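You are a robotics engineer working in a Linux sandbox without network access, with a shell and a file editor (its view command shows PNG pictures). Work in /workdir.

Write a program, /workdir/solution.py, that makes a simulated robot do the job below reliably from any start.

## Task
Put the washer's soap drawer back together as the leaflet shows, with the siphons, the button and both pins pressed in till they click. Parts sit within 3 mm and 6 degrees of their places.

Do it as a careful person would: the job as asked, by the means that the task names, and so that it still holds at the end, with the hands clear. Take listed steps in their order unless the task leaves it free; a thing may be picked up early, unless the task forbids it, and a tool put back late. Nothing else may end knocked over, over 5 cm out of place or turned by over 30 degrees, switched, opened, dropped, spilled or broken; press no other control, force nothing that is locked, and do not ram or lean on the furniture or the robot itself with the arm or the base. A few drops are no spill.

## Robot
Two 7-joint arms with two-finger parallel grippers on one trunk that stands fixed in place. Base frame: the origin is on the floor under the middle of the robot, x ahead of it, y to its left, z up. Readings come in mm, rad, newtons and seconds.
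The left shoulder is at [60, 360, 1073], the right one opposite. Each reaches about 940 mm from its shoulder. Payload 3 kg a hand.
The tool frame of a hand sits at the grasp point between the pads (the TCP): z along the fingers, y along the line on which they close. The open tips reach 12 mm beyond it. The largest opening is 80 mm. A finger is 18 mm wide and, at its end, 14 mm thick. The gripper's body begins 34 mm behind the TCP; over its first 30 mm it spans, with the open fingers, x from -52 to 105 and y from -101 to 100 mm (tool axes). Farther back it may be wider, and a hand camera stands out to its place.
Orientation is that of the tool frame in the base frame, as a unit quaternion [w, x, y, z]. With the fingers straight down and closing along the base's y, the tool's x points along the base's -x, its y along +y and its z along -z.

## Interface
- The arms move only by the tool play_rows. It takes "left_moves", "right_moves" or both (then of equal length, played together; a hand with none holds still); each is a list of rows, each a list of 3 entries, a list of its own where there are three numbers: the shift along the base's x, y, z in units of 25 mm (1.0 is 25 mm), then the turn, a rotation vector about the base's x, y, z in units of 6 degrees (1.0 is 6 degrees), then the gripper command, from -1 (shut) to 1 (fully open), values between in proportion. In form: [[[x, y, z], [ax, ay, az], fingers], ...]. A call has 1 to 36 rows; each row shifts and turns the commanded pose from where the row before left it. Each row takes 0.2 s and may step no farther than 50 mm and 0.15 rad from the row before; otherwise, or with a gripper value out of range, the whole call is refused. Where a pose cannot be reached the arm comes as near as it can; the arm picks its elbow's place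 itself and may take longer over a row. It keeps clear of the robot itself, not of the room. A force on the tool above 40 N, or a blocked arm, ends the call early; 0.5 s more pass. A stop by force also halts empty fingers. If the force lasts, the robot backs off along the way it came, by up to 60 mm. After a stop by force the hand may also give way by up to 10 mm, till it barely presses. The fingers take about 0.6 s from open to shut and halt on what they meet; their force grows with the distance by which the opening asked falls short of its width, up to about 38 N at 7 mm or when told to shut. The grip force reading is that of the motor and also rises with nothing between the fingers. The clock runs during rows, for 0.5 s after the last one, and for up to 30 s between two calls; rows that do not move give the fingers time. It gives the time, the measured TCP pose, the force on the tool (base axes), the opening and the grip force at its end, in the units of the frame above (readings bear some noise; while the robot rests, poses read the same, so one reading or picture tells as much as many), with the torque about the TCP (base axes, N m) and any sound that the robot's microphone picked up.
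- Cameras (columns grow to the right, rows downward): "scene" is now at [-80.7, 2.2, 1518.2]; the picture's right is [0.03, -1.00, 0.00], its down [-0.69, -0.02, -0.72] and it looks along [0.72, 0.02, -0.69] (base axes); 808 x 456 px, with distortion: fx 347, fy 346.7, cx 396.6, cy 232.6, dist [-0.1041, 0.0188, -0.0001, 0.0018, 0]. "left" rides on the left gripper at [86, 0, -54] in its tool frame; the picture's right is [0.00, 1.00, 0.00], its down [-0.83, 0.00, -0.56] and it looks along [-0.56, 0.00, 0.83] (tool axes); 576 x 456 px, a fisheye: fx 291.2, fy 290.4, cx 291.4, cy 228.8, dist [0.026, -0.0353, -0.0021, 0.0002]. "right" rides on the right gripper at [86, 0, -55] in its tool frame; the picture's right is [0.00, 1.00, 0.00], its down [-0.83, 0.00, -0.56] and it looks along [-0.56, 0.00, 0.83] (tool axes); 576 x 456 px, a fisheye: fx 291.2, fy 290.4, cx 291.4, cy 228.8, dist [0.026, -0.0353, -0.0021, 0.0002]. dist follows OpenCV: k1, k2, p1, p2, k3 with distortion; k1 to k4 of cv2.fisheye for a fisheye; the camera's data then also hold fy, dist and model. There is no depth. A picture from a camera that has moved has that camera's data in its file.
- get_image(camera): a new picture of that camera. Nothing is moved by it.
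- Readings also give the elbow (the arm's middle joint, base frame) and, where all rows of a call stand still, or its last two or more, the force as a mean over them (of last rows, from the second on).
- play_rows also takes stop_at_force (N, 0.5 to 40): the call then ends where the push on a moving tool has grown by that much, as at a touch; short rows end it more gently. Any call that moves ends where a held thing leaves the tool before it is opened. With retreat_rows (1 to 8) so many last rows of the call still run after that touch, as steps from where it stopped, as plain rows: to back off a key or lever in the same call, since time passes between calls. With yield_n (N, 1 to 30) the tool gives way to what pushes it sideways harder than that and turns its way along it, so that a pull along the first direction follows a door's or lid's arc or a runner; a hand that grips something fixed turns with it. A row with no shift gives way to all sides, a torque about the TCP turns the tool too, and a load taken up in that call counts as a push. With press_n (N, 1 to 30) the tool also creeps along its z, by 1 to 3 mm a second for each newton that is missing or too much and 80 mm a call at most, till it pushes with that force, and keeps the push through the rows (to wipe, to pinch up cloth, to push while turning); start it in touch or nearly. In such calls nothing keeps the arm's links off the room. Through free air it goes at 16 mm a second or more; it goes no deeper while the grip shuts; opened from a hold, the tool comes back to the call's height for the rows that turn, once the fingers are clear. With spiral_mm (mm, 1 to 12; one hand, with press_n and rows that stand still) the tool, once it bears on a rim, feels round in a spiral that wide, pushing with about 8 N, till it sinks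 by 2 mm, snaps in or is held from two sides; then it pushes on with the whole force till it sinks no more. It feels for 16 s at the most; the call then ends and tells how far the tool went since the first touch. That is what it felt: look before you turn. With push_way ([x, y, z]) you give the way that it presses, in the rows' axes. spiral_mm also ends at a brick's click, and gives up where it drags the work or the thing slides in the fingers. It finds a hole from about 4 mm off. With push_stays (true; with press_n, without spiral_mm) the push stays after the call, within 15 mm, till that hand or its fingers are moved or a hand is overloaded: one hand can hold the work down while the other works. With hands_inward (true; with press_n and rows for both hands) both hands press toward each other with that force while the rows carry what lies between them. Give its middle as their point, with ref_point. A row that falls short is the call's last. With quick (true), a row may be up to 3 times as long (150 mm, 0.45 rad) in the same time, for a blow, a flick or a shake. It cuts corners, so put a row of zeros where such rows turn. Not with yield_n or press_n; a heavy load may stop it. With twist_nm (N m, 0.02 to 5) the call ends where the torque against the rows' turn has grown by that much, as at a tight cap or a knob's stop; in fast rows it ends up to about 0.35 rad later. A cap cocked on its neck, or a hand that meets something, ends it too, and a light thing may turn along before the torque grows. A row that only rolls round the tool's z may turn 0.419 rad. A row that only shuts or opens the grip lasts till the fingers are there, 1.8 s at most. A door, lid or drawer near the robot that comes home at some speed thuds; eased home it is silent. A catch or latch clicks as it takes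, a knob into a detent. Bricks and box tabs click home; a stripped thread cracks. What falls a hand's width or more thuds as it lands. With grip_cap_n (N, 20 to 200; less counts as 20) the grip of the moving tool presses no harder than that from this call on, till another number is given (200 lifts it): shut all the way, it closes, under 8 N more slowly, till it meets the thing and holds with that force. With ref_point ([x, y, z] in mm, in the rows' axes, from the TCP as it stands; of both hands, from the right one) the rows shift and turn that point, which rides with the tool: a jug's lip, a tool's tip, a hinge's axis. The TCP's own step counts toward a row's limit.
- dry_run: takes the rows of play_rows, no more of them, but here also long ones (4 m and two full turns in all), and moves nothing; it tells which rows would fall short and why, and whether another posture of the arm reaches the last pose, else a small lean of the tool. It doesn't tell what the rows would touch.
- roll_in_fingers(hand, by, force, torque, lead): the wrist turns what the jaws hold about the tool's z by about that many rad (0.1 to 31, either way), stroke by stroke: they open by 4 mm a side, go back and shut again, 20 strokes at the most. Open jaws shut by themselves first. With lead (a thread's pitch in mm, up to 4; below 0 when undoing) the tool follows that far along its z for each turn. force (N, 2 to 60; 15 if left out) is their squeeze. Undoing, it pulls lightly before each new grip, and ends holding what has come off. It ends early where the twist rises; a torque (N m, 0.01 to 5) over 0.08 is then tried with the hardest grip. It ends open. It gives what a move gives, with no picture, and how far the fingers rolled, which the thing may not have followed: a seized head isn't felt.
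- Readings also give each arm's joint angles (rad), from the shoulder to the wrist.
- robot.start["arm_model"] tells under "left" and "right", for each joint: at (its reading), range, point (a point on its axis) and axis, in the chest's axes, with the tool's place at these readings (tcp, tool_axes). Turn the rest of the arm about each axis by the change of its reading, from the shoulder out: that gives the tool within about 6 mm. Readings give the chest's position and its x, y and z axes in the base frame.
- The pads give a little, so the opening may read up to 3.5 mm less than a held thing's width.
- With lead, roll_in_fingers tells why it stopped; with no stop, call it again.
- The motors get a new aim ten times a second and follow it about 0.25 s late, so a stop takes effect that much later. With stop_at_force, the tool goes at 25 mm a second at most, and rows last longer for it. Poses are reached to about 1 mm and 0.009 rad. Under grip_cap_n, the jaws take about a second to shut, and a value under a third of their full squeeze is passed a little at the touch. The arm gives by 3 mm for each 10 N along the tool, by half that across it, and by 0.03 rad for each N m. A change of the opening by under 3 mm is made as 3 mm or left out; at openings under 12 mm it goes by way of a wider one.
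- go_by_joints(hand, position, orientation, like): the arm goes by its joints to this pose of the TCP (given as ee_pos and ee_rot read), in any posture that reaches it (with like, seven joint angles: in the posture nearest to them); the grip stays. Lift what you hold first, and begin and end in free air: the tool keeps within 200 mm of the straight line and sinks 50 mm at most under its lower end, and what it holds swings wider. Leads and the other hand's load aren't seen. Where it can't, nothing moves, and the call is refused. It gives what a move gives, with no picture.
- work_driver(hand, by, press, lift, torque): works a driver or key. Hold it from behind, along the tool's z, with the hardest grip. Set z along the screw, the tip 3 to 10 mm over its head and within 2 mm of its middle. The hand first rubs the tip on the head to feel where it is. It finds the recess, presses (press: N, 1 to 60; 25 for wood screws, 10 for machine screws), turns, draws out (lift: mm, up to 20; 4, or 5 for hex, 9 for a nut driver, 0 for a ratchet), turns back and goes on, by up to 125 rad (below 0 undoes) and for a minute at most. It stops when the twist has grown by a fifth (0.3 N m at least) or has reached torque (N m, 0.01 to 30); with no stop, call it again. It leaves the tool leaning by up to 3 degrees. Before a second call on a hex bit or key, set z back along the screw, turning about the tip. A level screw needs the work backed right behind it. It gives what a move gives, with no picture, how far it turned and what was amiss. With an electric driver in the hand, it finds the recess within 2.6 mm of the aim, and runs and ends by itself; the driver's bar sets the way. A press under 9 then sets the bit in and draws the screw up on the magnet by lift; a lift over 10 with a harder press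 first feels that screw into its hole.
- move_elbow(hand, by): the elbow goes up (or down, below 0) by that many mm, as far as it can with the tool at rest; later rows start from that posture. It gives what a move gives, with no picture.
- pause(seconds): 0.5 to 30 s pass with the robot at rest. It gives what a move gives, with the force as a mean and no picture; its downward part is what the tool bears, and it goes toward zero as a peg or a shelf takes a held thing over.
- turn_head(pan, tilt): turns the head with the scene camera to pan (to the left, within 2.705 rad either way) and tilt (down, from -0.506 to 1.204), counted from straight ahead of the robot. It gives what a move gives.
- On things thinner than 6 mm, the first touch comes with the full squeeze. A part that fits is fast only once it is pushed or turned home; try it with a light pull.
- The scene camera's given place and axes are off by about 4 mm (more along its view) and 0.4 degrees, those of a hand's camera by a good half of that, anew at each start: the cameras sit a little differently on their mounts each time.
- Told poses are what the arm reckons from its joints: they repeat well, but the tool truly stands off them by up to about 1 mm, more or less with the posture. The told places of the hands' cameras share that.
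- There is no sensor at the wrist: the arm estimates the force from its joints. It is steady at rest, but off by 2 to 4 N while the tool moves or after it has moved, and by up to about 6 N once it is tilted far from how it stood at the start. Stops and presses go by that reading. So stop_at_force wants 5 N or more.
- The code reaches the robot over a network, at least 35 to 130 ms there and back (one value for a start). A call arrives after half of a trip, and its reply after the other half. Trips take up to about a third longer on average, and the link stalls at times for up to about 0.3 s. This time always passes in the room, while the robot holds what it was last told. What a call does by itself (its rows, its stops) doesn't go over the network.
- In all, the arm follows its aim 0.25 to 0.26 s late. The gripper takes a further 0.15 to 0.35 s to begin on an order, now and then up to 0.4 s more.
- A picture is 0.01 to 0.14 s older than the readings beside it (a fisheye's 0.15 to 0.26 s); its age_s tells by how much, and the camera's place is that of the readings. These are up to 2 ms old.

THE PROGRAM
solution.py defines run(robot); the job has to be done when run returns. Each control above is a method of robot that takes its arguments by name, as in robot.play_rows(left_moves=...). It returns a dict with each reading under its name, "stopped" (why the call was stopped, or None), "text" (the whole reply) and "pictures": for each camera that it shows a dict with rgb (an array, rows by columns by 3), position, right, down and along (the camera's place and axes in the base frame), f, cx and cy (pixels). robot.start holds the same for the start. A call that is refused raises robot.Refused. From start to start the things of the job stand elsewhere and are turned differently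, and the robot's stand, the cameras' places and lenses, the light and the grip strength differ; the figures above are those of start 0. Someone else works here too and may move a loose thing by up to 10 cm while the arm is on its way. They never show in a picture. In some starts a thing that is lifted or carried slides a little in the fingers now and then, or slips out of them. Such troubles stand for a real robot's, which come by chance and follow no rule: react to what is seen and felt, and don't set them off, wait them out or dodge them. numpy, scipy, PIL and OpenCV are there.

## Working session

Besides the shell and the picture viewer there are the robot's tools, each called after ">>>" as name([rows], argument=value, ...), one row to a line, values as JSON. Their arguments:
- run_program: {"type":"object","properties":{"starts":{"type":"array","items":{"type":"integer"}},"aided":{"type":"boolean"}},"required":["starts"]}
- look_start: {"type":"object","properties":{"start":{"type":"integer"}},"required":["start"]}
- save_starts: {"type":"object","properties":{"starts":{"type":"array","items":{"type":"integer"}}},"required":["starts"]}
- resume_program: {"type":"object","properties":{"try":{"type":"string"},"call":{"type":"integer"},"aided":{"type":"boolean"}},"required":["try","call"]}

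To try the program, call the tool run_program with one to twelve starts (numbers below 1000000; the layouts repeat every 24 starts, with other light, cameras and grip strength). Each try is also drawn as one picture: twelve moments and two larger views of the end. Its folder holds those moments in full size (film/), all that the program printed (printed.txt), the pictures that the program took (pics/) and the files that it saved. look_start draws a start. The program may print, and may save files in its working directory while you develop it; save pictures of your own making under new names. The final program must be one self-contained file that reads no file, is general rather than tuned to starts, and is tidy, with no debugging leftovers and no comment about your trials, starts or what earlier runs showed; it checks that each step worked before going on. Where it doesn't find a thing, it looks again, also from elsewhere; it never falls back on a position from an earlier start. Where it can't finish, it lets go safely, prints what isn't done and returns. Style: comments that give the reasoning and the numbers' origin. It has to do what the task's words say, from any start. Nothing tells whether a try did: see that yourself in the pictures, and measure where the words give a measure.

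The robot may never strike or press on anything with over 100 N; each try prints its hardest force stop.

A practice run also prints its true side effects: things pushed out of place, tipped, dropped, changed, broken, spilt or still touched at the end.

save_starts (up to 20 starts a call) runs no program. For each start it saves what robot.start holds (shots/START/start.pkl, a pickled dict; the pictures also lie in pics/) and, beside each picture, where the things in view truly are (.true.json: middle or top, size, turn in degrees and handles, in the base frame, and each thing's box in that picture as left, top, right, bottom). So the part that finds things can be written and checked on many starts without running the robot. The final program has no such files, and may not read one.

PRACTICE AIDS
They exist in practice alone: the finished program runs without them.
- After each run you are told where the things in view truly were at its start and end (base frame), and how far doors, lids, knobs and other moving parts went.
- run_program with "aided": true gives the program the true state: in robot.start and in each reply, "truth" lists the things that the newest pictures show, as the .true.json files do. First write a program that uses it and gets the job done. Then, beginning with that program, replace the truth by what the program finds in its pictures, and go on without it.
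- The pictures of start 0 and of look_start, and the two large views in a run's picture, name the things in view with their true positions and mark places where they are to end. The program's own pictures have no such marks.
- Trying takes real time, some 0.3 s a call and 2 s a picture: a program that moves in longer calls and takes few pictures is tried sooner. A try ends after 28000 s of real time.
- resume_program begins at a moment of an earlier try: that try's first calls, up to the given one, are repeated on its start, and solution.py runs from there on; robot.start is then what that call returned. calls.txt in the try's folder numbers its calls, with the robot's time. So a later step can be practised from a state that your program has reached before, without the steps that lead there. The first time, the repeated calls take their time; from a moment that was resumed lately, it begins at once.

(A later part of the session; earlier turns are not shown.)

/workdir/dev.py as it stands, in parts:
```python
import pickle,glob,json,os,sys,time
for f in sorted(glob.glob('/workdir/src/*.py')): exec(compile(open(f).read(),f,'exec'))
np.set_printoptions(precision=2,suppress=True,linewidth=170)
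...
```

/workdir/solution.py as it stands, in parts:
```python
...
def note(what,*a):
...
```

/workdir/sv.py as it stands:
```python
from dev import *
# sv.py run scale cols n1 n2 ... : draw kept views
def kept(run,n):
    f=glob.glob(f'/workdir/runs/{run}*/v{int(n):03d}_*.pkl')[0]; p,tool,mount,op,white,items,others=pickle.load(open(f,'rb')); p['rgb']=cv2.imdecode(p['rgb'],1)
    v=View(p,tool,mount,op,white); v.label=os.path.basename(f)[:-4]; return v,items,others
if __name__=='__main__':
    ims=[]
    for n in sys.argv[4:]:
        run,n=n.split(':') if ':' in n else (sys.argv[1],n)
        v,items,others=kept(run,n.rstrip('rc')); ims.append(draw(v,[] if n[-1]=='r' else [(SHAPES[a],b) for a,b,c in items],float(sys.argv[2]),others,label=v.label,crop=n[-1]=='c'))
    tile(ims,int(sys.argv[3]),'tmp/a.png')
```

```bash
cd /workdir && cat src/f_plan.py
```

```text
# ------------------------------------------------------------------ planning

# What a hand holds: the part, the grip and the part's pose in the tool frame.
Load = namedtuple('Load', 'name grip pose')
# An arm and a grip to take a thing with.
Way = namedtuple('Way', 'arm grip')
# How a part changes hands: the giver's tool pose, the taker's grip and the turn about the part's axis to it.
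Meeting = namedtuple('Meeting', 'tool grip roll')
# How a thing gets to another place on the bench.
Move = namedtuple('Move', 'name arm grip goal')


def can_hold(arm, tools, opening, terrain, spare=0.):
    """True for tool poses that point down, are within reach and leave the hand clear."""
    ok = tools[:, 2, 2] < -.7
    if ok.any():
        ok[ok] = within_reach(arm.side, tools[ok], spare)
        ok[ok] = terrain.gap(tools[ok], hand_skin(round(opening))) > 0
    return ok


def distance_to(box, frames, points):
    """For each level frame the least distance, seen from above, from the points to a box in it."""
    local = (points[None, :, :2] - frames[:, None, :2, 3]) @ frames[:, :2, :2]
    return np.linalg.norm(local - np.clip(local, box[:2, 0], box[:2, 1]), axis=-1).min(1)


def bounds(points):
    return np.c_[points.min(0), points.max(0)]


class Scene:
    """What is known of the things, and the choice of grips and places."""

    def __init__(self, arms):
        self.arms = arms
        self.at = {}        # poses of the things on the bench
        self.seated = {}    # poses of the fitted parts in the body's frame
        self.loose = set()  # those of them that have not clicked yet
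        self.missing = {}   # where to look for the things whose pose is not known
        self.misses = []    # the tool poses of picks that failed
        self.area = None    # the bench, as far as things were seen to stand on it

    def pose(self, name):
        return self.at['body'] @ self.seated[name] if name in self.seated else self.at[name]

    def standing(self, *but):
        """The names of the things that are not in a hand."""
        carried = self.holder and self.holder.load.name == 'body'
        return [n for n in [*self.at, *self.seated] if n not in but and not (carried and (n == 'body' or n in self.seated))]

    def solids(self, *but):
        return [(SHAPES[n].boxes, self.pose(n)) for n in self.standing(*but)]

    def walls(self, *but):
        return [(SHAPES[n].walls, self.pose(n)) for n in self.standing(*but)]

    @property
    def holder(self):
        return next((arm for arm in self.arms if arm.load), None)

    def other(self, arm):
        return self.arms[self.arms[0] is arm]

    def put(self, name, pose):
        """Note a thing's place, without the height error of the arm that saw it if it stands as usual."""
        self.missing.pop(name, None)
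        self.at[name] = pose
        if not self.astray(name):
            self.at[name] = self.lowered(name)

    def lowered(self, name):
        return SHAPES[name].grounded(self.at[name], BENCH + 6 * (SHAPES[name].kind == 'plate'))

    def astray(self, name):
        """True unless the part is on the bench, or a plate in the block, and the usual way up."""
        T = self.at[name]
        return name in SEATS and (angle(T[2, :3], SHAPES[name].rests[0][2, :3]) > 5 or apart(T, self.lowered(name)) > 2.5)

    def footprint(self, name):
        """Points round the thing's outline as seen from above."""
        hull = cv2.convexHull(apply(self.at[name], SHAPES[name].points)[:, :2].astype(np.float32))[:, 0]
        return along_line(np.c_[np.vstack([hull, hull[:1]]), np.zeros(len(hull) + 1)], 8)[0]

    def spots(self, name, now, step, twist):
        """Poses all over the bench for a thing lying as it does at now, and how far each keeps
        from the rim of the known area."""
        shape = SHAPES[name]
        grid = [np.arange(lo, hi, step) for lo, hi in self.area[:2]]
        turns = [turn(Z, t) @ shift(*-apply(now, shape.middle)[:2]) @ now for t in np.arange(0, 360, twist)]
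        poses = (np.array([shift(*p) for p in itertools.product(*grid)])[:, None] @ turns).reshape(-1, 4, 4)
        p = corners(bounds(shape.points)) @ poses[:, :2, :3].transpose(0, 2, 1) + poses[:, None, :2, 3]
        inside = np.minimum(p - self.area[:2, 0], self.area[:2, 1] - p).min((1, 2))
        return poses[inside > 10], inside[inside > 10]

    def roomy_spots(self, name, now, keep_clear=None):
        """The free ones among the spots, those with most room round them and near to now first."""
        shape = SHAPES[name]
        poses, inside = self.spots(name, now, 25, 30)
        level = shift(*-apply(now, shape.middle)[:2]) @ now
        outline, frames = bounds(apply(level, shape.points)), poses @ inverse(level)
        room = distance_to(outline, frames, np.vstack([self.footprint(n) for n in self.at if n != name]))
        ok = (room > 15) & (Terrain(self.solids(name)).gap(poses, shape.middle[None]) > 0)
        if keep_clear is not None:
            ok &= distance_to(outline, frames, keep_clear) > 25
        cost = (np.linalg.norm(frames[:, :2, 3] - apply(now, shape.middle)[:2], axis=1) / 8
                - np.minimum(room, 90) - np.minimum(inside, 50))
        return poses[ok][np.argsort(cost[ok])]

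    def seat_choices(self, name, arm, grip, terrain):
        """The poses in the body in which this arm can fit the part with this grip."""
        poses = np.array(SEATS[name].poses)
        goals = self.at['body'] @ poses
        return poses[can_hold(arm, goals @ grip.pose, grip.width + 6, terrain)
                     & (terrain.gap(goals, skin(SHAPES[name].boxes)) > -1)]

    def seat_terrain(self, name, *but):
        return Terrain(self.solids('body', name, *self.seated, *but))

    def setters(self, name, *but):
        """The arms and grips that can fit the part."""
        terrain = self.seat_terrain(name, *but)
        return [Way(arm, grip) for grip in GRIPS[name] if grip.use == 'seat' for arm in self.arms
                if len(self.seat_choices(name, arm, grip, terrain))]

    def ways(self, name, *but):
        """Every way to pick the part up that ends in its seat, wherever it may lie."""
        direct = self.setters(name, *but)
        return direct + [Way(arm, grip) for grip in GRIPS[name] if grip.use == 'pass'
                         for arm in self.arms if any(way.arm is not arm for way in direct)]

    def untried_first(self, name, ways):
        """A grip counts as tried if one near it, closing on the same line, has failed. Twice is enough."""
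        tools = [self.at[name] @ way.grip.entry for way in ways]
        misses = [sum(apart(tool, T) < 15 and abs(tool[:3, 1] @ T[:3, 1]) > .9 for T in self.misses) for tool in tools]
        return [ways[i] for i in np.argsort(misses, kind='stable') if misses[i] < 2]

    def way(self, name):
        """The plainest way from where the part lies, or None."""
        if self.astray(name):
            return self.way_from_anywhere(name)
        terrain = Terrain(self.solids(name))
        for way in self.untried_first(name, self.ways(name)):
            if can_hold(way.arm, self.at[name][None] @ way.grip.entry, way.grip.opening, terrain)[0]:
                return way

    def open_ways(self, name, ways=None, *but):
        """Yields those of the ways, by default of all pinches, that can get at a part that fell."""
        terrain, T = Terrain(self.walls(name, *but), 2), self.at[name]
        if ways is None:
            ways = [Way(arm, grip) for grip in pinches(SHAPES[name], T) for arm in self.arms]
        for arm, grip in self.untried_first(name, ways):
            if can_hold(arm, np.array([drawn_back(T @ grip.entry, mm) for mm in (0, 15, 30)]), grip.opening, terrain).all():
                yield Way(arm, grip)

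    def way_from_anywhere(self, name):
        """For a part that fell: the grip that fits it, else one that the other hand can take it
        from, else any by which it can be laid down in the open."""
        setters = self.setters(name)
        passing = (way for way in self.open_ways(name)
                   if self.meeting(way.arm, Load(name, way.grip, inverse(way.grip.pose)), setters))
        return next(itertools.chain(self.open_ways(name, setters), passing, self.open_ways(name)), None)

    def meeting(self, giver, load, setters):
        """How the other hand can take the load with a grip that fits it, or None. A lying peg is
        best taken across the giver's grip, for then the two pairs of pads square it both ways."""
        grips = [way.grip for way in setters if way.arm is not giver and np.allclose(way.grip.entry, way.grip.pose)]
        for roll in [turn(Z, t) for t in ((90, 0, 45, 135) if SHAPES[load.name].kind == 'peg' else (0,))]:
            for lean in sorted({abs(grip.lean) for grip in grips}):
                found = [(cost, Meeting(tool, grip, roll)) for grip in grips if abs(grip.lean) == lean
                         and hands_clear(load.grip, grip, load.pose @ roll @ grip.pose)
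                         for cost, tool in self.meeting_place(giver, load.pose @ roll @ grip.pose)]
                if found:
                    return min(found, key=lambda f: f[0])[1]

    def meeting_place(self, giver, taken):
        """Yields the cost and pose of the giver's tool, if there is one, that lets the other tool
        stand at taken in its frame: each wrist on its own side, low over a free part of the bench."""
        wrists = np.array([-250 * Z, apply(taken, -250 * Z)])
        left = giver.side * unit(wrists[0] - wrists[1])
        ahead = unit(np.cross(left, wrists.mean(0) + 1))
        frame = np.eye(4)
        frame[:3, :3] = ahead, left, np.cross(ahead, left)
        terrain = Terrain(self.solids(), 15)
        places = np.array(list(itertools.product(range(420, 681, 20), range(-160, 161, 20), range(820, 971, 25))))
        below = places[:, 2] - terrain.above(places[:, None] + circle(0, 0, 0, 40, 12)).min(1)
        cost = places[:, 2] + 3 * below + np.abs(places[:, 1]) / 8 + 3 * np.maximum(0, self.area[0, 0] + 70 - places[:, 0])
        turns = [turn(Y, t) @ frame for t in range(0, 360, 30)]
        turns = [R for R in turns if max(R[2, 2], (R @ taken)[2, 2]) < .2]
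        tools = np.array([shift(*p) for p in places])[:, None] @ turns
        tools, cost = tools.reshape(-1, 4, 4), np.repeat(cost, len(turns))
        ok = np.ones(len(tools), bool)
        for side, poses in ((giver.side, tools), (-giver.side, tools @ taken), (-giver.side, tools @ drawn_back(taken, 100))):
            ok &= within_reach(side, poses, 20)
            cost = cost + 200 * poses[:, 2, 2] + 10 * np.abs(posture(side, poses)[3] + .8)
        for i in np.flatnonzero(ok)[np.argsort(cost[ok])]:
            if terrain.gap([tools[i], tools[i] @ taken], hand_skin(30)).min() > 15:
                yield cost[i], tools[i]
                return

    def lifts(self, name, *but):
        """The arms and grips that can lift the thing where it lies."""
        terrain = Terrain(self.solids(name, *but))
        return [way for way in self.untried_first(name, [Way(arm, grip) for grip in GRIPS[name] for arm in self.arms])
                if can_hold(way.arm, self.at[name][None] @ way.grip.entry, way.grip.opening, terrain)[0]]

    def carries(self, name, poses, *but, pinch=False):
        """Moves to those of the poses that one grip can both start from and end at, in their order."""
        terrain = Terrain(self.solids(name, *but))
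        lifts = list(itertools.islice(self.open_ways(name) if pinch else self.lifts(name, *but), 12))
        for i in range(0, len(poses) if lifts else 0, 40):
            for arm, grip in lifts:
                ok = can_hold(arm, up(poses[i:i + 40] @ grip.pose, 3 * pinch), grip.opening, terrain, 10)
                if ok.any():
                    yield Move(name, arm, grip, poses[i + ok.argmax()])

    def move_aside(self, name, keep_clear=None, pinch=False):
        """A move to a roomy place from which the part can go on to its seat, or None. With
        keep_clear, getting off those points is enough."""
        poses, terrain = self.roomy_spots(name, self.at[name], keep_clear), Terrain(self.solids(name))
        onward = np.zeros(len(poses), bool)
        for way in self.ways(name):
            if np.allclose(way.grip.entry, way.grip.pose) and not way.grip.lean:
                onward[~onward] = can_hold(way.arm, poses[~onward] @ way.grip.pose, way.grip.opening + 10, terrain, 30)
        move = next(self.carries(name, poses[onward], pinch=pinch), None)
        return move if move or keep_clear is None else next(self.carries(name, poses), None)

    def body_costs(self, poses, spare):
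        """For each pose of the body, about how many extra moves the parts' reach would call for."""
        cost = np.zeros(len(poses))
        for name in SEATS.keys() & self.at.keys():
            kind, place = SHAPES[name].kind, self.at[name][:2, 3]
            fits = {arm: np.any([within_reach(arm.side, poses @ pose @ grip.pose, spare) for pose in SEATS[name].poses
                                 for grip in GRIPS[name][:2 // len(SEATS[name].poses)]], 0) for arm in self.arms}
            lifters = {a for a in self.arms if a.side * place[1] >= 0 or np.hypot(*place - (60, 360 * a.side)) < 770}
            setters = [a for a in self.arms if (lifters - {a} if kind == 'peg' else a in lifters)]
            cost += np.where(np.any([fits[a] for a in setters], 0), 0,
                             np.where(np.any(list(fits.values()), 0) & (kind != 'plate'), 1.5, 100))
        return cost

    def body_moves(self, shun=None):
        """The moves that bring the body to a place where the hands can fit all that is left; none
        if it stands well, unless it is to make room for the part shun. A move counts 1, and a
        thing that stands close part of one."""
        now = self.at['body']
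        poses = self.spots('body', now, 20, 15)[0]
        poses = np.vstack([now[None], poses[(np.abs(poses[:, 1, 3]) < 260) & (poses[:, 0, 3] < 780)]])
        shifts = np.linalg.norm((poses - now)[:, :3, 3], axis=1)
        cost = self.body_costs(poses, 25) + 1 + shifts / 500 + 100 * (shifts < 30) * bool(shun)
        cost[0] = 100 if shun else self.body_costs(now[None], 5)[0]
        least, blocks = np.r_[4, np.full(len(poses) - 1, 15)], {}
        for name in self.at.keys() - {'body'}:
            kind = SHAPES[name].kind
            length = 147 if kind == 'stand' or 'pin' in name else 122   # these are still there when the front is on
            gap = distance_to(np.array([(-115, length), (-70, 70)]), poses, self.footprint(name))
            blocks[name] = gap < least
            cost += np.where(blocks[name], 100 if kind in ('stand', 'plate') else 1.5,
                             .6 * ramp(gap, 100 if kind == 'peg' else 45, 15))
            cost += 5 * ramp(gap, 110, 15) * (name == shun)
        for i in np.argsort(cost)[:150]:
            if cost[i] > 99:
                break
            if i == 0:
                return []
            blockers = [n for n in sorted(blocks) if blocks[n][i]]
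            last = next(self.carries('body', poses[i:i + 1], *blockers), None)
            if last:
                trial, moves = copy.copy(self), []
                for name in blockers:
                    moves.append(trial.move_aside(name, apply(poses[i], skin([[(-125, 150), (-80, 80), (0, 1)]], 15))))
                    trial.at = {**trial.at, name: moves[-1].goal} if moves[-1] else trial.at
                if all(moves):
                    return moves + [last]
        raise Stuck('no place was found for the body that both hands can work at')

    def freeing_moves(self, name):
        """Moves that should open a way for a part that has none: its own, a neighbour's or the body's."""
        astray, seatable = self.astray(name), self.ways(name)
        if not astray and seatable and (move := self.move_aside(name)):
            return [move]
        places = [apply(T, SHAPES[name].middle) for T in (self.at[name], self.at['body'] @ SEATS[name].poses[0])]
        places = places[:1] if astray else places
        around = np.vstack([p + circle(0, 0, 0, r) for p in places for r in (1, 50, 100)])
        movable = [n for n in self.at if n in GRIPS and n != name and SHAPES[n].kind != 'plate'
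                   and distance_to(np.zeros((2, 2)), np.array([shift(*p) for p in places]), self.footprint(n)).min() < 200]
        movable.sort(key=lambda n: n == 'body')
        body_in_way = not seatable
        for group in [*itertools.combinations(movable, 1), *itertools.combinations(movable, 2)]:
            gone = [*group, *(self.seated if 'body' in group else ())]
            if any(self.open_ways(name, None, *gone)) if astray else self.ways(name, *gone) and self.lifts(name, *gone):
                for other in group:
                    if other != 'body' and (move := self.move_aside(other, around)):
                        return [move]
                if 'body' in group:
                    body_in_way = True
                    break
        inside = (np.abs(apply(inverse(self.at['body']), places[0])) < BODY)[:2].all()
        if body_in_way and not inside:
            return self.body_moves(name)
        if not astray and (move := self.move_aside(name, pinch=True)):
            return [move]
        raise Stuck(f'the {name} lies where the fingers cannot get at it')
```

```bash
cd /workdir && cat src/g_job.py src/h_run.py
```

```text
# ------------------------------------------------------------------- the job

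WHOLE_BENCH = (750, 40), 640   # a middle and a radius that take in all that the arms can reach


class Job(Scene):
    def __init__(self, robot):
        readings = dict(robot.start)
        super().__init__([Arm(robot, readings, name) for name in ('left', 'right')])
        for arm in self.arms:
            arm.calibrate(robot.start['pictures'][arm.name])
        self.bumps = 0   # how often a hand has met something that is not on the map

    # -- moving through free air

    def travel(self, arm, goal, rest=1):
        """Up, across and down, as low as is safe for the hand and its load."""
        terrain = Terrain(self.solids(), 10)
        points = hand_skin(round(max(arm.asked, arm.reading('opening'))))
        if arm.load:
            for shape, on in [(SHAPES[arm.load.name], np.eye(4)), *self.riders(arm.load.name)]:
                points = np.vstack([points, apply(arm.load.pose @ on, skin(shape.boxes))])
        for attempt in range(3):
            if attempt == 2 or abs(arm.reading('joint angles')[2]) > 1.7:
                note('unwind', arm.name, attempt, np.array(arm.reading('joint angles')))
                arm.unwind()
            for level in np.arange(min(arm.aim[2, 3], goal[2, 3]), 1100, 10):
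                A, B = (up(T, max(0, level - T[2, 3])) for T in (arm.aim, goal))
                if terrain.gap(arm.way(A, B, step=15, twist=5), points).min() > 12:
                    break
            reply = arm.move(A, B, goal, rest=rest, step=35)
            note('travel', arm.name, round(level), reply, apart(arm.pose, goal), twisted(arm.pose, goal), arm)
            arm.sync()
            if reply['stopped']:
                arm.move(drawn_back(arm.aim, 50), step=10)
                self.bumps += 1
                raise (Trouble if self.bumps < 3 else Stuck)(f'the {arm.name} hand met something on its way')
            if apart(arm.pose, goal) < 5 and twisted(arm.pose, goal) < 3:
                return
        raise Trouble(f'the {arm.name} hand did not get to its place')

    def park(self, arm):
        place = facing(400, 520 * arm.side, 1060, 0)
        if apart(arm.pose, place) > 10:
            self.travel(arm, place, 0)

    # -- looking

    def survey(self, aside=0):
        """Eight pictures from 320 mm over the bench, half of them looking back at the robot."""
        views = []
        for arm in self.arms:
            self.park(arm)
        for arm in self.arms:
            arm.asked, own = 0. if arm.load else 80., []
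            for x, y, way in ((590, 420, 0), (590, 130, 0), (720, 130, 180), (720, 400, 180)):
                arm.move(facing(x - aside, (y + aside) * arm.side, 1060, way, 20), rest=1)
                own.append(arm.look())
            arm.balance(own)
            views += own
            self.park(arm)
        return views

    def find_all(self):
        """Big things first, as they hide the others. What does not show is looked for from elsewhere."""
        views, elsewhere = self.survey(), [90, -70]
        for name, shape in SHAPES.items():
            while True:
                score, pose = (self.search_block(views, name) if shape.kind == 'plate' else
                               search(views, shape, self.solids(), *WHOLE_BENCH))
                note('found', name, score, pose)
                if score > (.1 if shape.kind == 'plate' else .3):
                    break
                if not elsewhere:
                    raise Stuck(f'the {name} was not found')
                views += self.survey(elsewhere.pop(0))
            self.put(name, pose)
        self.area = bounds(np.vstack([self.footprint(n) for n in self.at]))

    def search_block(self, views, name):
        """A plate stands in one of the block's slots, 6 mm over the bench."""
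        shape, found = SHAPES[name], []
        for x in SLOTS:
            T = self.at['draining block'] @ shift(x, 0, 6)
            if not any(apart(T, other) < 15 and SHAPES[n].kind == 'plate' for n, other in self.at.items()):
                best = best_views(views, apply(T, shape.middle), [])
                result = fit(best, shape, T, self.solids(), (1.5, 5, .7, .3, 1, .5), T, reach=4)
                found.append(rated(best, shape, result, self.solids()))
        return max(found, key=lambda f: f.score)

    def hiders(self, arm, *but):
        load = arm.load
        return self.walls(*but) + ([(SHAPES[load.name].boxes, arm.pose @ load.pose)] if load else [])

    def riders(self, name):
        return [(SHAPES[n], pose) for n, pose in self.seated.items() if name == 'body']

    def lose(self, name, place):
        """The body stays on the map, since the fitted parts hang on its pose."""
        self.missing[name] = place
        if name != 'body':
            self.at.pop(name, None)
            self.seated.pop(name, None)
            self.loose.discard(name)

    def locate(self, arm, view, name):
        """The thing's pose as this arm sees it from close by. Only the body is wide enough to
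        show its distance; the others are taken to be at the height that is known."""
        shape, T, riders, astray = SHAPES[name], self.at[name], self.riders(name), self.astray(name)
        others = self.hiders(arm, name, *(self.seated if riders else ()))
        if astray:
            result = fit([view], shape, T, others, (3, 3, .1, 0, 0, 3), reach=3, plain=True)
        elif shape.kind == 'plate':
            result = fit([view], shape, T, others, (3, 5, .7, .5, 1.5, 2), T, reach=5)
        else:
            result = fit([view], shape, T, others, (30, 30, .1, 0, 0, 30), reach=6, riders=riders)
        if name == 'body':
            result = fit([view], shape, result.pose, others, (30, 30, 1, 0, 0, 30), reach=1.5, riders=riders)
        note('locate', name, view, result, T, others)
        if result.rough < (.4 if astray else .6):
            self.lose(name, apply(T, shape.middle))
            raise Trouble(f'the {name} was not where it had been')
        self.put(name, result.pose)
        return result.pose

    def look_round(self, arm, place):
        """Four pictures from all sides, 250 mm over the bench, as nearly over the place as the arm can."""
        self.park(self.other(arm))
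        arm.asked, terrain = 0. if arm.load else 80., Terrain(self.solids(), 15)
        for x, y in np.linspace(place[:2], (500, 200 * arm.side), 20):
            tools = np.array([facing(x, y, 930, way) for way in range(0, 360, 30)])
            tools = tools[can_hold(arm, tools, 80, terrain, 10)]
            if len(tools) >= 8:
                break
        views = []
        for tool in tools[np.argsort(posture(arm.side, tools)[3])[np.linspace(0, len(tools) - 1, 4).astype(int)]]:
            self.travel(arm, tool)
            views.append(arm.look())
        return views

    def look_for(self, name, place):
        """Look round a place for a thing that was moved or fell; True if it is there. A part may
        also have dropped into its seat, or back into the draining block."""
        shape = SHAPES[name]
        views = self.look_round(self.holder or self.arms[int(place[1] < 0)], place)
        sunk = lambda T: np.linalg.norm(T[:2, 3] - place[:2]) < 70 and sunk_at(views, shape, T, self.walls())
        if name == 'body':
            found = search(views, shape, self.solids(name, *self.seated), place, 130, self.riders(name))
        elif sunk(self.at['body'] @ SEATS[name].poses[0]):
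            note('sunk', name)
            del self.missing[name]
            self.seated[name] = SEATS[name].poses[0]
            self.loose |= {name} if SEATS[name].clicks else set()
            return True
        else:
            slots = [sunk(self.at['draining block'] @ shift(x, 0, 6)) for x in SLOTS if shape.kind == 'plate']
            tones = {shape.colour, 'white' if shape.colour == 'grey' else ''}
            alike = [(SHAPES[n].boxes, self.pose(n)) for n in [*self.at, *self.seated] if SHAPES[n].colour in tones]
            found = (next((Found(f.rough, f.pose) for f in slots if f), None)
                     or seek(views, shape, self.walls(), alike, place, 160))
        note('again', name, found, views, self, place)
        if found.score > .35:
            self.put(name, found.pose)
        return found.score > .35

    def find_again(self, name):
        """If a thing is not near its last place it may have rolled anywhere: look wherever its colour shows."""
        if self.look_for(name, self.missing[name]):
            return
        for place in colour_peaks(self.survey(), SHAPES[name], self.solids(name), *WHOLE_BENCH):
            if (np.abs(place - np.clip(place, *self.area.T))[:2] < 80).all() and self.look_for(name, place):
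                return
        raise Stuck(f'the {name} was not found again')

    def check_load(self, arm, *views):
        """The part's pose in the tool frame. The pads fix it along the line they close on, and
        their grooves centre what is round or thin, unless it has slid."""
        load = arm.load
        shape, T = SHAPES[load.name], arm.pose @ load.pose
        free = {'peg': (0, 0, 3, 0, 0, 0), 'cup': (.1, 0, 3, .1, .1, 5),
                'plate': (.5, 0, 3, .3, 2, .3)}.get(shape.kind, (3, .1, 3, .2, 3, .2))
        if load.grip.use != 'seat':
            free = (4, .5, 3, 1.5, 6, 2) if load.grip.use == 'pinch' else (4, .2, 2, .5, 4, 1)
        best = fit(views, shape, T, free=free, frame=arm.pose, reach=4, plain=True)
        note('load', load.name, views[-1], best, T, arm.pose)
        if best.share < .7:
            rigid = shape.kind == 'peg' and load.grip.use == 'seat'
            slid = max((fit(views, shape, up(arm.pose @ turn(Y, pitch) @ load.pose, -sag), reach=5, frame=arm.pose,
                            free=free if rigid else np.maximum(free, (3, 0, 5, 0, 6, 0)), plain=True)
                        for sag in (-3, 3, 8) for pitch in ((0,) if rigid else (0, -9, 9))), key=lambda f: f.share)
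            if slid.share > max(.65, best.share + .15) and slid.count > 30:
                best = slid
                note('load', load.name, views[-1], best, T, arm.pose)
                arm.load = load._replace(pose=inverse(arm.pose) @ best.pose)
        return inverse(arm.pose) @ best.pose if best.share > .45 and best.count > 30 else load.pose

    # -- handling

    def grasp(self, arm, name, grip):
        opening = arm.fingers(0, 5)
        note('grasp', name, opening, grip.width)
        if not max(1.5, grip.width - 4) < opening < grip.width + 2:
            arm.fingers(grip.opening, 4)
            raise Trouble(f'the fingers closed to {opening:.1f} mm on the {name}, not {grip.width:.0f}')
        arm.load = Load(name, grip, inverse(grip.pose))

    def let_go(self, arm, room=3.5):
        """Open just enough, for there is little room beside a fitted part."""
        width, arm.load = arm.load.grip.width, None
        arm.fingers(width + 2 * room, 4)

    def pick(self, arm, name, grip):
        """Look from close above with the fingers out of the way, then feel down to the grip. A
        pinch goes 1 mm farther, till the tips touch, for it may have only 3 mm to bear on."""
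        self.park(self.other(arm))
        back = drawn_back if self.astray(name) else up
        tool = self.at[name] @ grip.entry
        hovers = [back(tool, mm) for mm in range(50, 101, 10)]
        arm.asked = 80.
        try:
            self.travel(arm, hovers[np.argmax(Terrain(self.solids()).gap(hovers, hand_skin(80)) > 0)])
        except Trouble:
            self.misses.append(tool)
            raise
        tool = self.locate(arm, arm.look(), name) @ grip.entry
        arm.asked = grip.opening
        arm.fingers(grip.opening, 2)
        arm.move(back(tool, 35), step=8, rest=1)
        arm.sync()
        try:
            if (not (arm.feel(back(tool, 4), 4) and arm.feel(back(tool, -(grip.use == 'pinch')), 1.5))
                    and apart(arm.pose, tool) > 2.5):
                note('touch', arm.readings, arm.pose, tool)
                raise Trouble(f'the fingers met something on the way down to the {name}')
            self.grasp(arm, name, grip)
        except Trouble:
            self.misses.append(tool)
            arm.move(back(arm.aim, 40), step=10)
            self.lose(name, apply(self.at[name], SHAPES[name].middle))
            raise
        if name != 'body':
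            del self.at[name]
        arm.move(up(arm.aim, 20), step=7)

    def carry(self, move):
        name, arm, grip, goal = move
        self.pick(arm, name, grip)
        tool = goal @ grip.pose
        self.travel(arm, up(tool, 15))
        self.check_load(arm, arm.look())
        arm.feel(up(tool, -.5))
        self.put(name, goal)
        self.let_go(arm, (grip.opening - grip.width) / 2)
        arm.move(up(arm.aim, 50), step=15, rest=1)
        self.locate(arm, arm.look(), name)

    def lay_down(self, arm):
        """Put whatever the hand holds on a free part of the bench, to be taken afresh from there."""
        name, grip, held = arm.load
        shape, terrain = SHAPES[name], Terrain(self.solids())
        self.park(self.other(arm))
        tilts = [shape.grounded(facing(560, 100 * arm.side, 0, 0, lean) @ held, BENCH) for lean in LEANS]
        for now in sorted(tilts, key=lambda T: round(apply(T, shape.middle)[2])):   # as flat as it can be brought
            tools = self.roomy_spots(name, now)[:2000] @ inverse(held)
            tools = tools[can_hold(arm, up(tools, 6), min(80, grip.width + 20), terrain, 60)]
            if len(tools):
                break
        else:
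            raise Stuck(f'there is no room to put the {name} down')
        self.travel(arm, up(tools[0], 25))
        arm.feel(up(tools[0], -3))
        self.let_go(arm, 10)
        self.lose(name, apply(tools[0] @ held, shape.middle))
        arm.move(up(arm.aim, 60), step=15)

    def hand_over(self, giver, meeting):
        taker, name, grip = self.other(giver), giver.load.name, meeting.grip
        self.park(taker)
        self.travel(giver, meeting.tool)
        views = [giver.look()]
        tool = giver.pose @ self.check_load(giver, *views) @ meeting.roll @ grip.pose
        taker.asked = grip.opening
        self.travel(taker, drawn_back(tool, 100))
        try:
            taker.move(drawn_back(tool, 50), step=20, rest=1)
            taker.sync()
            if giver.load.grip.use == 'pinch':
                tool = giver.pose @ self.check_load(giver, *views, taker.look()) @ meeting.roll @ grip.pose
                taker.move(drawn_back(tool, 35), step=8)
            if not taker.feel(tool, 4):
                raise Trouble(f'the fingers met something on the way to the {name}')
            note('meet', offset(inverse(tool) @ taker.pose))
            self.grasp(taker, name, grip)
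        except Trouble:
            taker.move(drawn_back(taker.aim, 100), step=15)
            raise
        self.let_go(giver, 10)
        giver.move(drawn_back(giver.aim, 20), step=10, rest=1)
        if SHAPES[name].kind == 'peg':
            self.check_tilt(taker, giver.look())
        giver.move(drawn_back(giver.aim, 60), step=20)
        self.park(giver)

    def check_tilt(self, arm, view):
        """A short head can sit askew between the pads, which only a view from the side shows."""
        load = arm.load
        pivot = arm.pose @ shift(z=6.5)
        result = fit([view], SHAPES[load.name], arm.pose @ load.pose, [(hand_boxes(load.grip.width), arm.pose)],
                     (2, .5, 1, 0, 6, 0), pivot, reach=3, plain=True)
        pitch = offset(inverse(pivot) @ result.pose @ inverse(load.pose) @ shift(z=6.5))[4]
        note('tilt', load.name, view, result, arm.pose @ load.pose, arm.pose)
        if result.share > .5 and abs(pitch) > 2:
            arm.load = load._replace(pose=about(6.5 * Z, turn(Y, pitch)) @ load.pose)

    def line_up(self, arm, place, height):
        """Hover with the part this high over its place. Returns the tool's pose with the part seated."""
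        for _ in range(4):
            view = arm.look()
            goal = self.locate(arm, view, 'body') @ place @ inverse(self.check_load(arm, view))
            miss = offset(inverse(arm.pose) @ up(goal, height))
            note('miss', miss)
            if np.abs(miss).max() < 2:
                break
            if not arm.feel(up(goal, height), 4, 8):
                raise Trouble(f'the {arm.load.name} met something above its place')
            arm.sync(.5)
        return goal

    def lower(self, arm, goal, entry, wiggle):
        """Feel down toward the seat; returns the mm that are left. Through its first 5 mm it may circle
        with this radius, sinking 2 mm a turn, so that an edge caught on a rim comes free."""
        arm.feel(up(goal, entry + 6), 3, 8)
        arm.sync(.5)
        arm.feel(up(goal, entry + 3), 3, 8)
        note('down', arm, goal)
        heights = np.arange(entry + 3, entry - 5.1, -.25 if wiggle else -1.3)
        path = [shift(*wiggle * np.array([np.cos(h * np.pi), np.sin(h * np.pi)]), h) @ goal for h in heights]
        if not arm.play(path, stop_at_force=12 if wiggle else 7)['stopped'] and arm.feel(up(goal, 4), 4, 10):
            arm.feel(up(goal, -2), 1.2, 8)
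        note('down', arm, goal)
        return arm.pose[2, 3] - goal[2, 3]

    def press(self, arm, goal, stroke=2):
        """Push harder, by 3 N for each mm of a stroke, till the catch snaps or the arm stops at its
        40 N, then ease off. Returns how far over the goal the tool stays."""
        while not arm.snapped and arm.aim[2, 3] > goal[2, 3] - 25:
            stopped = arm.move(up(arm.aim, -stroke), step=stroke / 2, rest=1)['stopped']
            note('press', arm, goal)
            if stopped:
                break
        arm.move(up(arm.aim, max(0, arm.pose[2, 3] - arm.aim[2, 3] - 1)), step=4)
        return arm.pose[2, 3] - goal[2, 3]

    def push_home(self, name):
        """Press a part that stands loose in its place with the shut finger tips. If it neither
        clicks nor stands proud, it had clicked before."""
        top, terrain = SHAPES[name].points[:, 2].max(), Terrain(self.walls(name), 2)
        choices = [(arm, self.seated[name] @ facing(0, 0, top + 12, way)) for way in (0, 180, 90, 270) for arm in self.arms]
        choices = [(arm, T) for arm, T in choices if can_hold(arm, up(self.at['body'] @ T, 4)[None], 0, terrain)[0]]
        if not choices:
            raise Stuck(f'the {name} has not clicked and is out of reach')
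        arm, tips = choices[0]
        self.park(self.other(arm))
        arm.asked = 80.
        self.travel(arm, up(self.at['body'] @ tips, 60))
        goal = self.locate(arm, arm.look(), 'body') @ tips
        arm.fingers(0, 5)
        arm.move(up(goal, 25), step=10, rest=1)
        arm.sync()
        arm.snapped = False
        arm.feel(up(goal, -1))
        proud = self.press(arm, goal, 5)
        note('pushed', name, proud, arm.snapped)
        arm.move(up(arm.aim, 50), step=15)
        if not arm.snapped and not -4 < proud < 1.5:
            self.lose(name, goal[:3, 3])
            raise Trouble(f'the {name} does not click')
        self.loose.remove(name)

    def seat(self, arm, choices):
        name, grip, _ = arm.load
        seat = SEATS[name]
        place = min(choices, key=lambda p: abs(posture(arm.side, self.at['body'] @ p @ grip.pose)[3][0] + .8))
        low = max(seat.entry, RIM - place[2, 3]) + 10
        self.park(self.other(arm))
        self.travel(arm, up(self.at['body'] @ place, max(low + 12, 82 - place[2, 3])) @ inverse(arm.load.pose))
        arm.snapped = False
        for wiggle in (0, 1.2, 2, 1.2):
            goal = self.line_up(arm, place, low)
            if self.lower(arm, goal, seat.entry, wiggle) < (seat.entry - 6.5 if seat.clicks else 2.3):
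                break
            arm.move(up(arm.aim, goal[2, 3] + low - arm.aim[2, 3]), step=6, rest=1)
            arm.sync()
        else:
            raise Trouble(f'the {name} does not go into its place')
        if seat.clicks:   # once in, the part grips and would lift the body if it were drawn back
            self.press(arm, goal)
        self.let_go(arm)
        self.seated[name] = place
        arm.move(up(arm.aim, 50), step=15, rest=1)
        note('snapped', arm.snapped) if seat.clicks else 0
        if seat.clicks and not arm.snapped:
            self.loose.add(name)
        if not arm.snapped and not sunk_at([arm.look()], SHAPES[name], self.pose(name), self.walls(name)):
            self.lose(name, apply(self.pose(name), SHAPES[name].middle))
            raise Trouble(f'the {name} is not to be seen in its place')
        note('seated', name, arm, self)

    def go_on(self, arm, name):
        """The next step with a thing in the hand."""
        load = arm.load
        if load.name == name and load.grip.use == 'seat':
            choices = self.seat_choices(name, arm, load.grip, self.seat_terrain(name))
            if len(choices):
                return self.seat(arm, choices)
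        elif load.name == name and (meeting := self.meeting(arm, load, self.setters(name))):
            return self.hand_over(arm, meeting)
        self.lay_down(arm)

    def step(self, name, afresh):
        """One step toward fitting the part, from whatever state the hands are in; True once it is
        fitted. All that the body needs is a good place."""
        if self.missing:
            self.find_again(next(iter(self.missing)))
        elif self.holder and afresh:
            self.lay_down(self.holder)
        elif self.holder:
            self.go_on(self.holder, name)
        elif name in self.loose:
            self.push_home(name)
        elif name in self.seated:
            return True
        elif name != 'body' and (way := self.way(name)):
            note('way', name, way)
            self.pick(way.arm, name, way.grip)
        else:
            moves = self.body_moves() if name == 'body' else self.freeing_moves(name)
            for move in moves:
                self.carry(move)
            if self.astray(name):   # it may have leant on what was moved
                self.lose(name, apply(self.at[name], SHAPES[name].middle))
            return not moves

    def install(self, name):
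        """A grip that has failed twice is given up for a new one."""
        failures = 0
        for _ in range(24):
            try:
                if self.step(name, failures >= 2):
                    return
            except Lost as lost:
                note('TROUBLE', lost)
                self.lose(lost.name, lost.place)
            except Trouble as trouble:
                note('TROUBLE', trouble)
                failures += not self.missing
            failures *= self.holder is not None
        raise Stuck(f'the {name} could not be fitted')

    def clear_hands(self):
        """Lay down what is held, at worst right where it is, and bring both hands to the sides."""
        with contextlib.suppress(Trouble, Stuck):
            if self.holder:
                self.lay_down(self.holder)
        for arm in self.arms:
            with contextlib.suppress(Trouble, Stuck):
                if arm.load:
                    arm.feel(up(arm.aim, BENCH - arm.aim[2, 3]), 4)
                    self.let_go(arm, 10)
                self.park(arm)



    def inspect(self):
        """A last look from all sides. Returns the fitted parts that do not show in their places,
        but for the cups, which the cover hides."""
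        place = self.at['body'][:3, 3]
        views = self.look_round(self.arms[int(place[1] < 0)], place)
        note('inspect', self, views)
        return [n for n in self.seated
                if SHAPES[n].kind != 'cup' and not sunk_at(views, SHAPES[n], self.pose(n), self.walls(n))]


def run(robot):
    job, unseen = Job(robot), []
    try:
        job.find_all()
        for name in ['body', *SEATS]:
            job.install(name)
        unseen = job.inspect()
    except (Stuck, Trouble, robot.Refused) as trouble:
        print(f'Stopped: {trouble}.')
    job.clear_hands()
    undone = [name for name in SEATS if name not in job.seated or name in job.loose]
    print(f'Not fitted: {", ".join(undone)}.' if undone else 'All parts were fitted.')
    if unseen:
        print(f'Not seen in place at the end: {", ".join(unseen)}.')
```

```bash
cd /workdir && cat ag.py t30.py x_common.py x7.py xa.py xd.py ed.py lg.sh; ls
```

```text
from sv import *
class FA:
    def __init__(s,n): s.name=n; s.load=None; s.side=1 if n=='left' else -1
def case(run,k):
    n,score,pose,at,seated,area,place,tr,ks=pickle.load(open(glob.glob(f'/workdir/runs/{run}*/again_v{int(k):03d}.pkl')[0],'rb'))
    J=Job.__new__(Job); Scene.__init__(J,[FA('left'),FA('right')]); J.at,J.seated,J.area=at,seated,area; J.missing={n:place}
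    if n!='body': J.at.pop(n,None)
    V=[kept(run,x[1:])[0] for x in ks]; t=min(tr,key=lambda t: np.linalg.norm(t['centre'][:2]-place[:2])+1000*any(apart(J.pose(m),shift(*t['centre']))<20 for m in J.standing() if 'pin' in m and 'pin' in n and m!='pin holder'))
    return n,J,V,t,Found(score,pose),place
def patch(v,c,r,sc,items=(),others=(),cmap=None,label=''):
    u=v.project(np.array(c,float)); rr=int(r*291/np.linalg.norm(v.eye-c)); M=np.array([[1,0,rr-u[0]],[0,1,rr-u[1]]])*sc/(2*rr)
    src=v.picture['rgb'][:,:,::-1].copy() if cmap is None else np.repeat((v.colour(cmap)*255).astype(np.uint8)[...,None],3,2)
    im=cv2.warpAffine(src,M,(sc,sc),flags=cv2.INTER_CUBIC)
    for shape,T in items:
        pts,px,nm,s=visible_edges(v,shape,T,others)
        if len(px):
            m,cl=find_edges(v,shape.colour,px,nm,2.,True)
            for p,mm,cc in zip(px,m,cl): cv2.circle(im,tuple(np.round(M@[*p,1]).astype(int)),1,(0,255,0) if cc>.2 and abs(mm)<1.2 else (0,0,255),-1)
    cv2.putText(im,label,(3,12),0,.45,(0,255,255),1); return im
if __name__=='__main__':
    ims=[]
    for a in sys.argv[1:]:
        n,J,V,t,f,place=case(*a.split(':')); sh=SHAPES[n]; r=sh.radius+22
        ims+=[patch(v,t['centre'],r,230,[(sh,f.pose)] if f.score and i<1 else [],J.walls(n),label=a[-6:] if not i else '') for i,v in enumerate(V)]+[patch(v,t['centre'],r,230,cmap=sh.colour) for v in V[::2]]
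    tile(ims,6,'tmp/a.png')
from ag import *
def again(a):
    n,J,V,t,f,place=case(*a.split(':')); sh=SHAPES[n]
    alike=[(SHAPES[m].boxes,J.pose(m)) for m in J.standing() if SHAPES[m].colour in (sh.colour,'white' if sh.colour=='grey' else '')]
    t0=time.time(); f=seek(V,sh,J.walls(),alike,place,160)
    c=apply(f.pose,sh.middle)-t['centre'] if f.score else None
    print(a[-8:],n,f'{time.time()-t0:.0f}s {f.score:.2f}',*((c.round(),'tilt',round(angle(f.pose[:3,2],Z)),t['tilt']) if f.score else ()),'inbody',apply(inverse(J.at['body']),t['centre']).round(),flush=True)
for a in sys.argv[1:]: again(a)

import os, pickle, traceback
np.set_printoptions(precision=1,suppress=True,linewidth=200)
LOG=open('log.txt','w'); COUNT=[0,0]
def log(*a): print(f'[{COUNT[0]}]',*a,file=LOG,flush=True)
def extra(r): return ' | '.join(l for l in r['text'].replace('the force on the tool changed by as much as was asked; the commanded pose now lies on the row\'s line, as far along as the tool got','felt').split('\n') if not l.startswith(('stops so far','t:','left_','right_','chest','head','left joints','right joints')))[:330]
LAST={}; TRUE={}; HELD=[None]; RID=set()
TN={'body':'soap drawer body','front':'drawer front','cover':'cup cover','divider':'prewash divider','gate':'gel gate','button':'release button','first pin':'locking pin','second pin':'locking pin'}
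class Counting:
    def __init__(s,robot): s.robot=robot; s.start=robot.start; s.Refused=robot.Refused
    def __getattr__(s,what):
        def f(**a):
            COUNT[0]+=1; r=getattr(s.robot,what)(**a); e=extra(r)
            if what!="get_image" and (r['stopped'] or e.strip()): log('   >>',e)
            for k in {t['name'] for t in r.get('truth') or []}: LAST[k]=[t for t in r['truth'] if t['name']==k]
            for t in r.get('truth') or []:
                k=t['name']; c=np.array(t['centre']); old=TRUE.setdefault(k,[]); d=[np.linalg.norm(o-c) for o in old]
                if d and min(d)>4 and k!='locking pin' and k!=HELD[0]: k not in RID and log('   TRUTH moved',k,old[int(np.argmin(d))],'->',c,t['yaw'],t['tilt'])
                if k=='locking pin' and len(old)<2 and not(d and min(d)<4) or not d: old.append(c)
                else: old[int(np.argmin(d))]=c
            return r
        return f
def keep(tag,view,items,others=()):
    COUNT[1]+=1; n=f'v{COUNT[1]:03d}_{tag.replace(" ","")}'; p=dict(view.picture)
    p['rgb']=cv2.imencode('.png',np.ascontiguousarray(p['rgb']))[1]
    pickle.dump((p,view.tool,inverse(view.tool)@view.pose,view.opening,view.white,items,others),open(n+'.pkl','wb')); return n[:4]
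def note(what,*a):
    if what=='grasp': HELD[0]=TN.get(a[0],a[0])
    if what=='travel':
        if a[3]>2 or a[4]>.8 or abs(a[5].reading('joint angles')[2])>.7: log(what,a[0],a[1],f'{a[3]:.1f} {a[4]:.1f}',np.array(a[5].reading('joint angles')))
    elif what=='found': log(what,a[0],f'{a[1]:.2f}',None if a[2] is None else a[2][:3,3]) if a[1]<.5 else None
    elif what=='locate': log(what,a[0],keep(a[0],a[1],[(a[0],a[2].pose,a[3])],a[4]),f'{a[2].share:.2f} {a[2].rough:.2f}/{a[2].count}',offset(inverse(a[3])@a[2].pose))
    elif what=='load': log(what,a[0],keep('load'+a[0],a[1],[(a[0],a[2].pose,a[3])]),f'{a[2].share:.2f}/{a[2].count}',offset(inverse(a[4])@a[2].pose@inverse(a[3])@a[4]),a[1].opening)
    elif what in('down','press'): log(what,offset(inverse(a[1])@a[0].pose)*[1,1,-1,1,1,1],'F',np.array(a[0].reading('wrist_force')),a[0].reading('opening'))
    elif what=='tilt': log(what,a[0],keep('tilt'+a[0],a[1],[(a[0],a[2].pose,a[3])]),f'{a[2].share:.2f}/{a[2].count}',offset(inverse(a[4])@a[2].pose@inverse(a[3])@a[4]))
    elif what=='way': g=a[1].grip; log(what,a[0],a[1].arm.name,g.use,f'w{g.width:.0f} o{g.opening:.0f} lean{g.lean}',g.pose[:3,3],g.pose[:3,2]) if g.use=='pinch' or g.lean else 0
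    elif what=='again':
        n,f,views,job,place=a; ks=[keep('again'+n,v,[(n,f.pose,None)] if f.score else [],job.walls(n)) for v in views]; tr=LAST.get(TN.get(n,n))
        pickle.dump((n,f.score,f.pose,dict(job.at),dict(job.seated),job.area,place,tr,ks),open(f'again_{ks[0]}.pkl','wb'))
        log('AGAIN',n,ks[0],f'{f.score:.2f}',*((apply(f.pose,SHAPES[n].middle),'tilt',round(angle(f.pose[:3,2],Z)),'in body',apply(inverse(job.at['body'])@f.pose,SHAPES[n].middle)) if f.score else ()),'true',[(np.array(t['centre']),t['tilt']) for t in tr or []])
    elif what=='seated':
        n,arm,job=a; RID.add(TN.get(n,n)) if 'pin' not in n else 0
        log('SEATED',n,'true',[(apply(inverse(job.at['body']),t['centre']),t['tilt']) for t in LAST.get(TN.get(n,n),[])])
    elif what=='inspect':
        job,V=a; [keep('end',v,[]) for v in V]; pickle.dump((job.at,job.seated),open('end.pkl','wb'))
        log('INSPECT',*[f'{n}:{f.rough:.2f}/{f.count}' if (f:=sunk_at(V,SHAPES[n],job.pose(n),job.walls(n))) else n+':NONE' for n in job.seated])
    elif what=='miss': log(what,a[0]) if 2<np.abs(a[0]).max()<8 else None
    elif what=='touch': log(what,offset(inverse(a[2])@a[1]))
    else: log(what,*a)
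def checkpoint(job,tag):
    pickle.dump((COUNT[0],job.at,job.seated,job.area,[(a.mount,a.white,a.asked,a.aim) for a in job.arms]),open(f'cp_{tag.replace(" ","")}.pkl','wb')); log('== checkpoint',tag)
def inject(names,seed):
    "dev only: open the fingers once per named part at a random moment of its carry"
    rng=np.random.default_rng(seed); todo={n:1/rng.choice([12,45]) for n in names}; play=Arm.play; log('TO DROP',todo)
    def dropping(arm,poses,**o):
        if arm.load and arm.load.name in todo and not arm.busy() and len(poses) and apart(poses[-1],arm.aim)>3:
            k=rng.geometric(todo[arm.load.name])
            if k<=len(poses):
                del todo[arm.load.name]; (name,g,pose)=arm.load
                if k>1: play(arm,poses[:k-1],**o)
                arm.load=None; arm.asked=min(80,g.width+12); play(arm,(list(poses[k-1:])+[poses[-1]]*3)[:3],**o)
                place=apply(arm.pose@pose,SHAPES[name].middle); log('INJECT drop',name,place); arm.move(drawn_back(arm.aim,40),step=10); raise Lost(name,place)
        return play(arm,poses,**o)
    Arm.play=dropping
_run=run; _install=Job.install
def install(job,n):
    Arm.busy=lambda a: job.other(a).load is not None
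    checkpoint(job,n)
    try: _install(job,n)
    except Exception: log('FAILED',traceback.format_exc()[-300:]); raise
Job.install=install
def run(robot):
    seed=int(sum(robot.start['left_ee_pos'])*10)+SEED
    if DROPS: inject(np.random.default_rng(seed).permutation(DROPS)[:NDROP],seed)
    _run(Counting(robot))
DROPS=[]; SEED=0
DROPS=list(SEATS); NDROP=6; SEED=2
A,B,C,S,D,E,F,G=['/workdir/src/'+x for x in 'a_math.py b_shapes.py c_view.py c_wiew_seek.py d_arm.py e_grips.py f_plan.py g_job.py'.split()]
def sub(f,a,b,n=1):
    s=open(f).read(); assert s.count(a)>=1,(f,a); assert n==0 or s.count(a)==n,(f,a,s.count(a)); open(f,'w').write(s.replace(a,b))
def span(f,a,b,new):
    "replace from a up to (not including) b"
    s=open(f).read(); i=s.index(a); j=s.index(b,i) if b else len(s); open(f,'w').write(s[:i]+new+s[j:])
#!/bin/bash
# short view of a log
grep -E "INJECT|AGAIN|TROUBLE|FAILED|INSPECT|sunk|pushed|\] way|snapped False" runs/$1*/log.txt | grep -v "slipped out" | sed 's/array//g; s/[()]//g; s/  */ /g' | cut -c1-170 | awk -v m=${2:-3} '{k=$2 $3 ($4 ~ /^v[0-9]/ ? "" : $4) ($2=="TROUBLE" ? $5 $6 : ""); c[k]++; if (c[k]<=m) print}'
ag.py
all13.sh
all17.sh
base.py
crop.py
dev.py
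ed.py
ex1.py
ex2.py
ex3.py
ex4.py
kin_test.py
lg.sh
log.txt
mk.sh
pics
rect.py
runs
shots
solution.py
src
start0
sv
sv.py
t1.py
t10.py
t11.py
t12.py
t13.py
t14.py
t15.py
t16.py
t17.py
t18.py
t19.py
t2.py
t20.py
t21.py
t22.py
t23.py
t24.py
t25.py
t26.py
t27.py
t28.py
t29.py
t3.py
t30.py
t31.py
t32.py
t33.py
t34.py
t35.py
t36.py
t37.py
t38.py
t4.py
t5.py
t6.py
t7.py
t8.py
t9.py
tmp
truths.py
vw.py
x5.py
x6.py
x7.py
x8.py
x9.py
x_common.py
xa.py
xd.py
```

```bash
cd /workdir && cat > final.py <<'EOF'
"Build the clean solution.py from src/."
import glob, re, ast
text = ''
for f in sorted(glob.glob('/workdir/src/*.py')):
    s = open(f).read().strip('\n')
    text += ('\n\n\n' if text else '') + s
lines = [l for l in text.split('\n') if not re.match(r'\s*note\(', l)]
text = re.sub(r'\n{4,}', '\n\n\n', '\n'.join(lines))
text = re.sub(r'\n\n\n(    def )', r'\n\n\1', text) + '\n'
assert 'note(' not in text
ast.parse(text)
open('/workdir/solution.py', 'w').write(text)
print(len(text.split('\n')), 'lines; longest', max(map(len, text.split('\n'))))
EOF
python final.py && python -c "import solution" && python ag.py 026_start37:30 026_start37:34 026_start40:99 026_start40:104 && ./lg.sh 026_start37 && ./lg.sh 026_start40 | tail -12
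```

```text
1913 lines; longest 133
[42] INJECT drop divider [792.6 426.8 799.3]
[52] AGAIN divider v005 0.80 [791.7 425.2 778.1] tilt 1 in body [-295.7 -32.1 38.1] true [[792., 425., 779.], 0]
[142] INJECT drop softener cup [731.6 390.6 818.5]
[151] AGAIN softener cup v030 0.29 [769.8 336.7 760.9] tilt 180 in body [-201.8 -30.3 20.9] true [[764., 330., 786.], 88]
[180] AGAIN softener cup v034 0.34 [762.6 329. 790.4] tilt 91 in body [-192.4 -35. 50.4] true [[764., 330., 786.], 88]
[180] FAILED ^^^^^^^^^^^^^
[457] AGAIN front v099 0.63 [631.7 75.5 770.7] tilt 113 in body [-44.3 104. 30.7] true [[629., 76., 765.], 117]
[457] way front right pinch w56 o68 lean-15 [-12.1 0. 34.6] [0.8 0. 0.6]
[467] TROUBLE the fingers closed to 51.5 mm on the front, not 56
[478] AGAIN front v104 0.65 [631.4 78.5 770.6] tilt 62 in body [-41.3 103.8 30.6] true [[628., 78., 765.], 117]
[478] way front left pinch w56 o68 lean15 [-14.9 0. 22.2] [ 0.7 0. -0.7]
[484] TROUBLE the fingers met something on the way down to the front
[492] AGAIN front v109 0.71 [635.2 78.4 771.8] tilt 113 in body [-42. 100.1 31.8] true [[632., 78., 765.], 117]
[492] way front right pinch w56 o68 lean0 [-11.8 -0. 13.1] [0.9 0. 0.4]
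[502] TROUBLE the fingers closed to 51.5 mm on the front, not 56
[511] way front right pinch w56 o68 lean0 [-13.5 0. 27.7] [0.9 0. 0.5]
[521] TROUBLE the fingers closed to 51.5 mm on the front, not 56
[553] FAILED , line 1435, in freeing_moves
```

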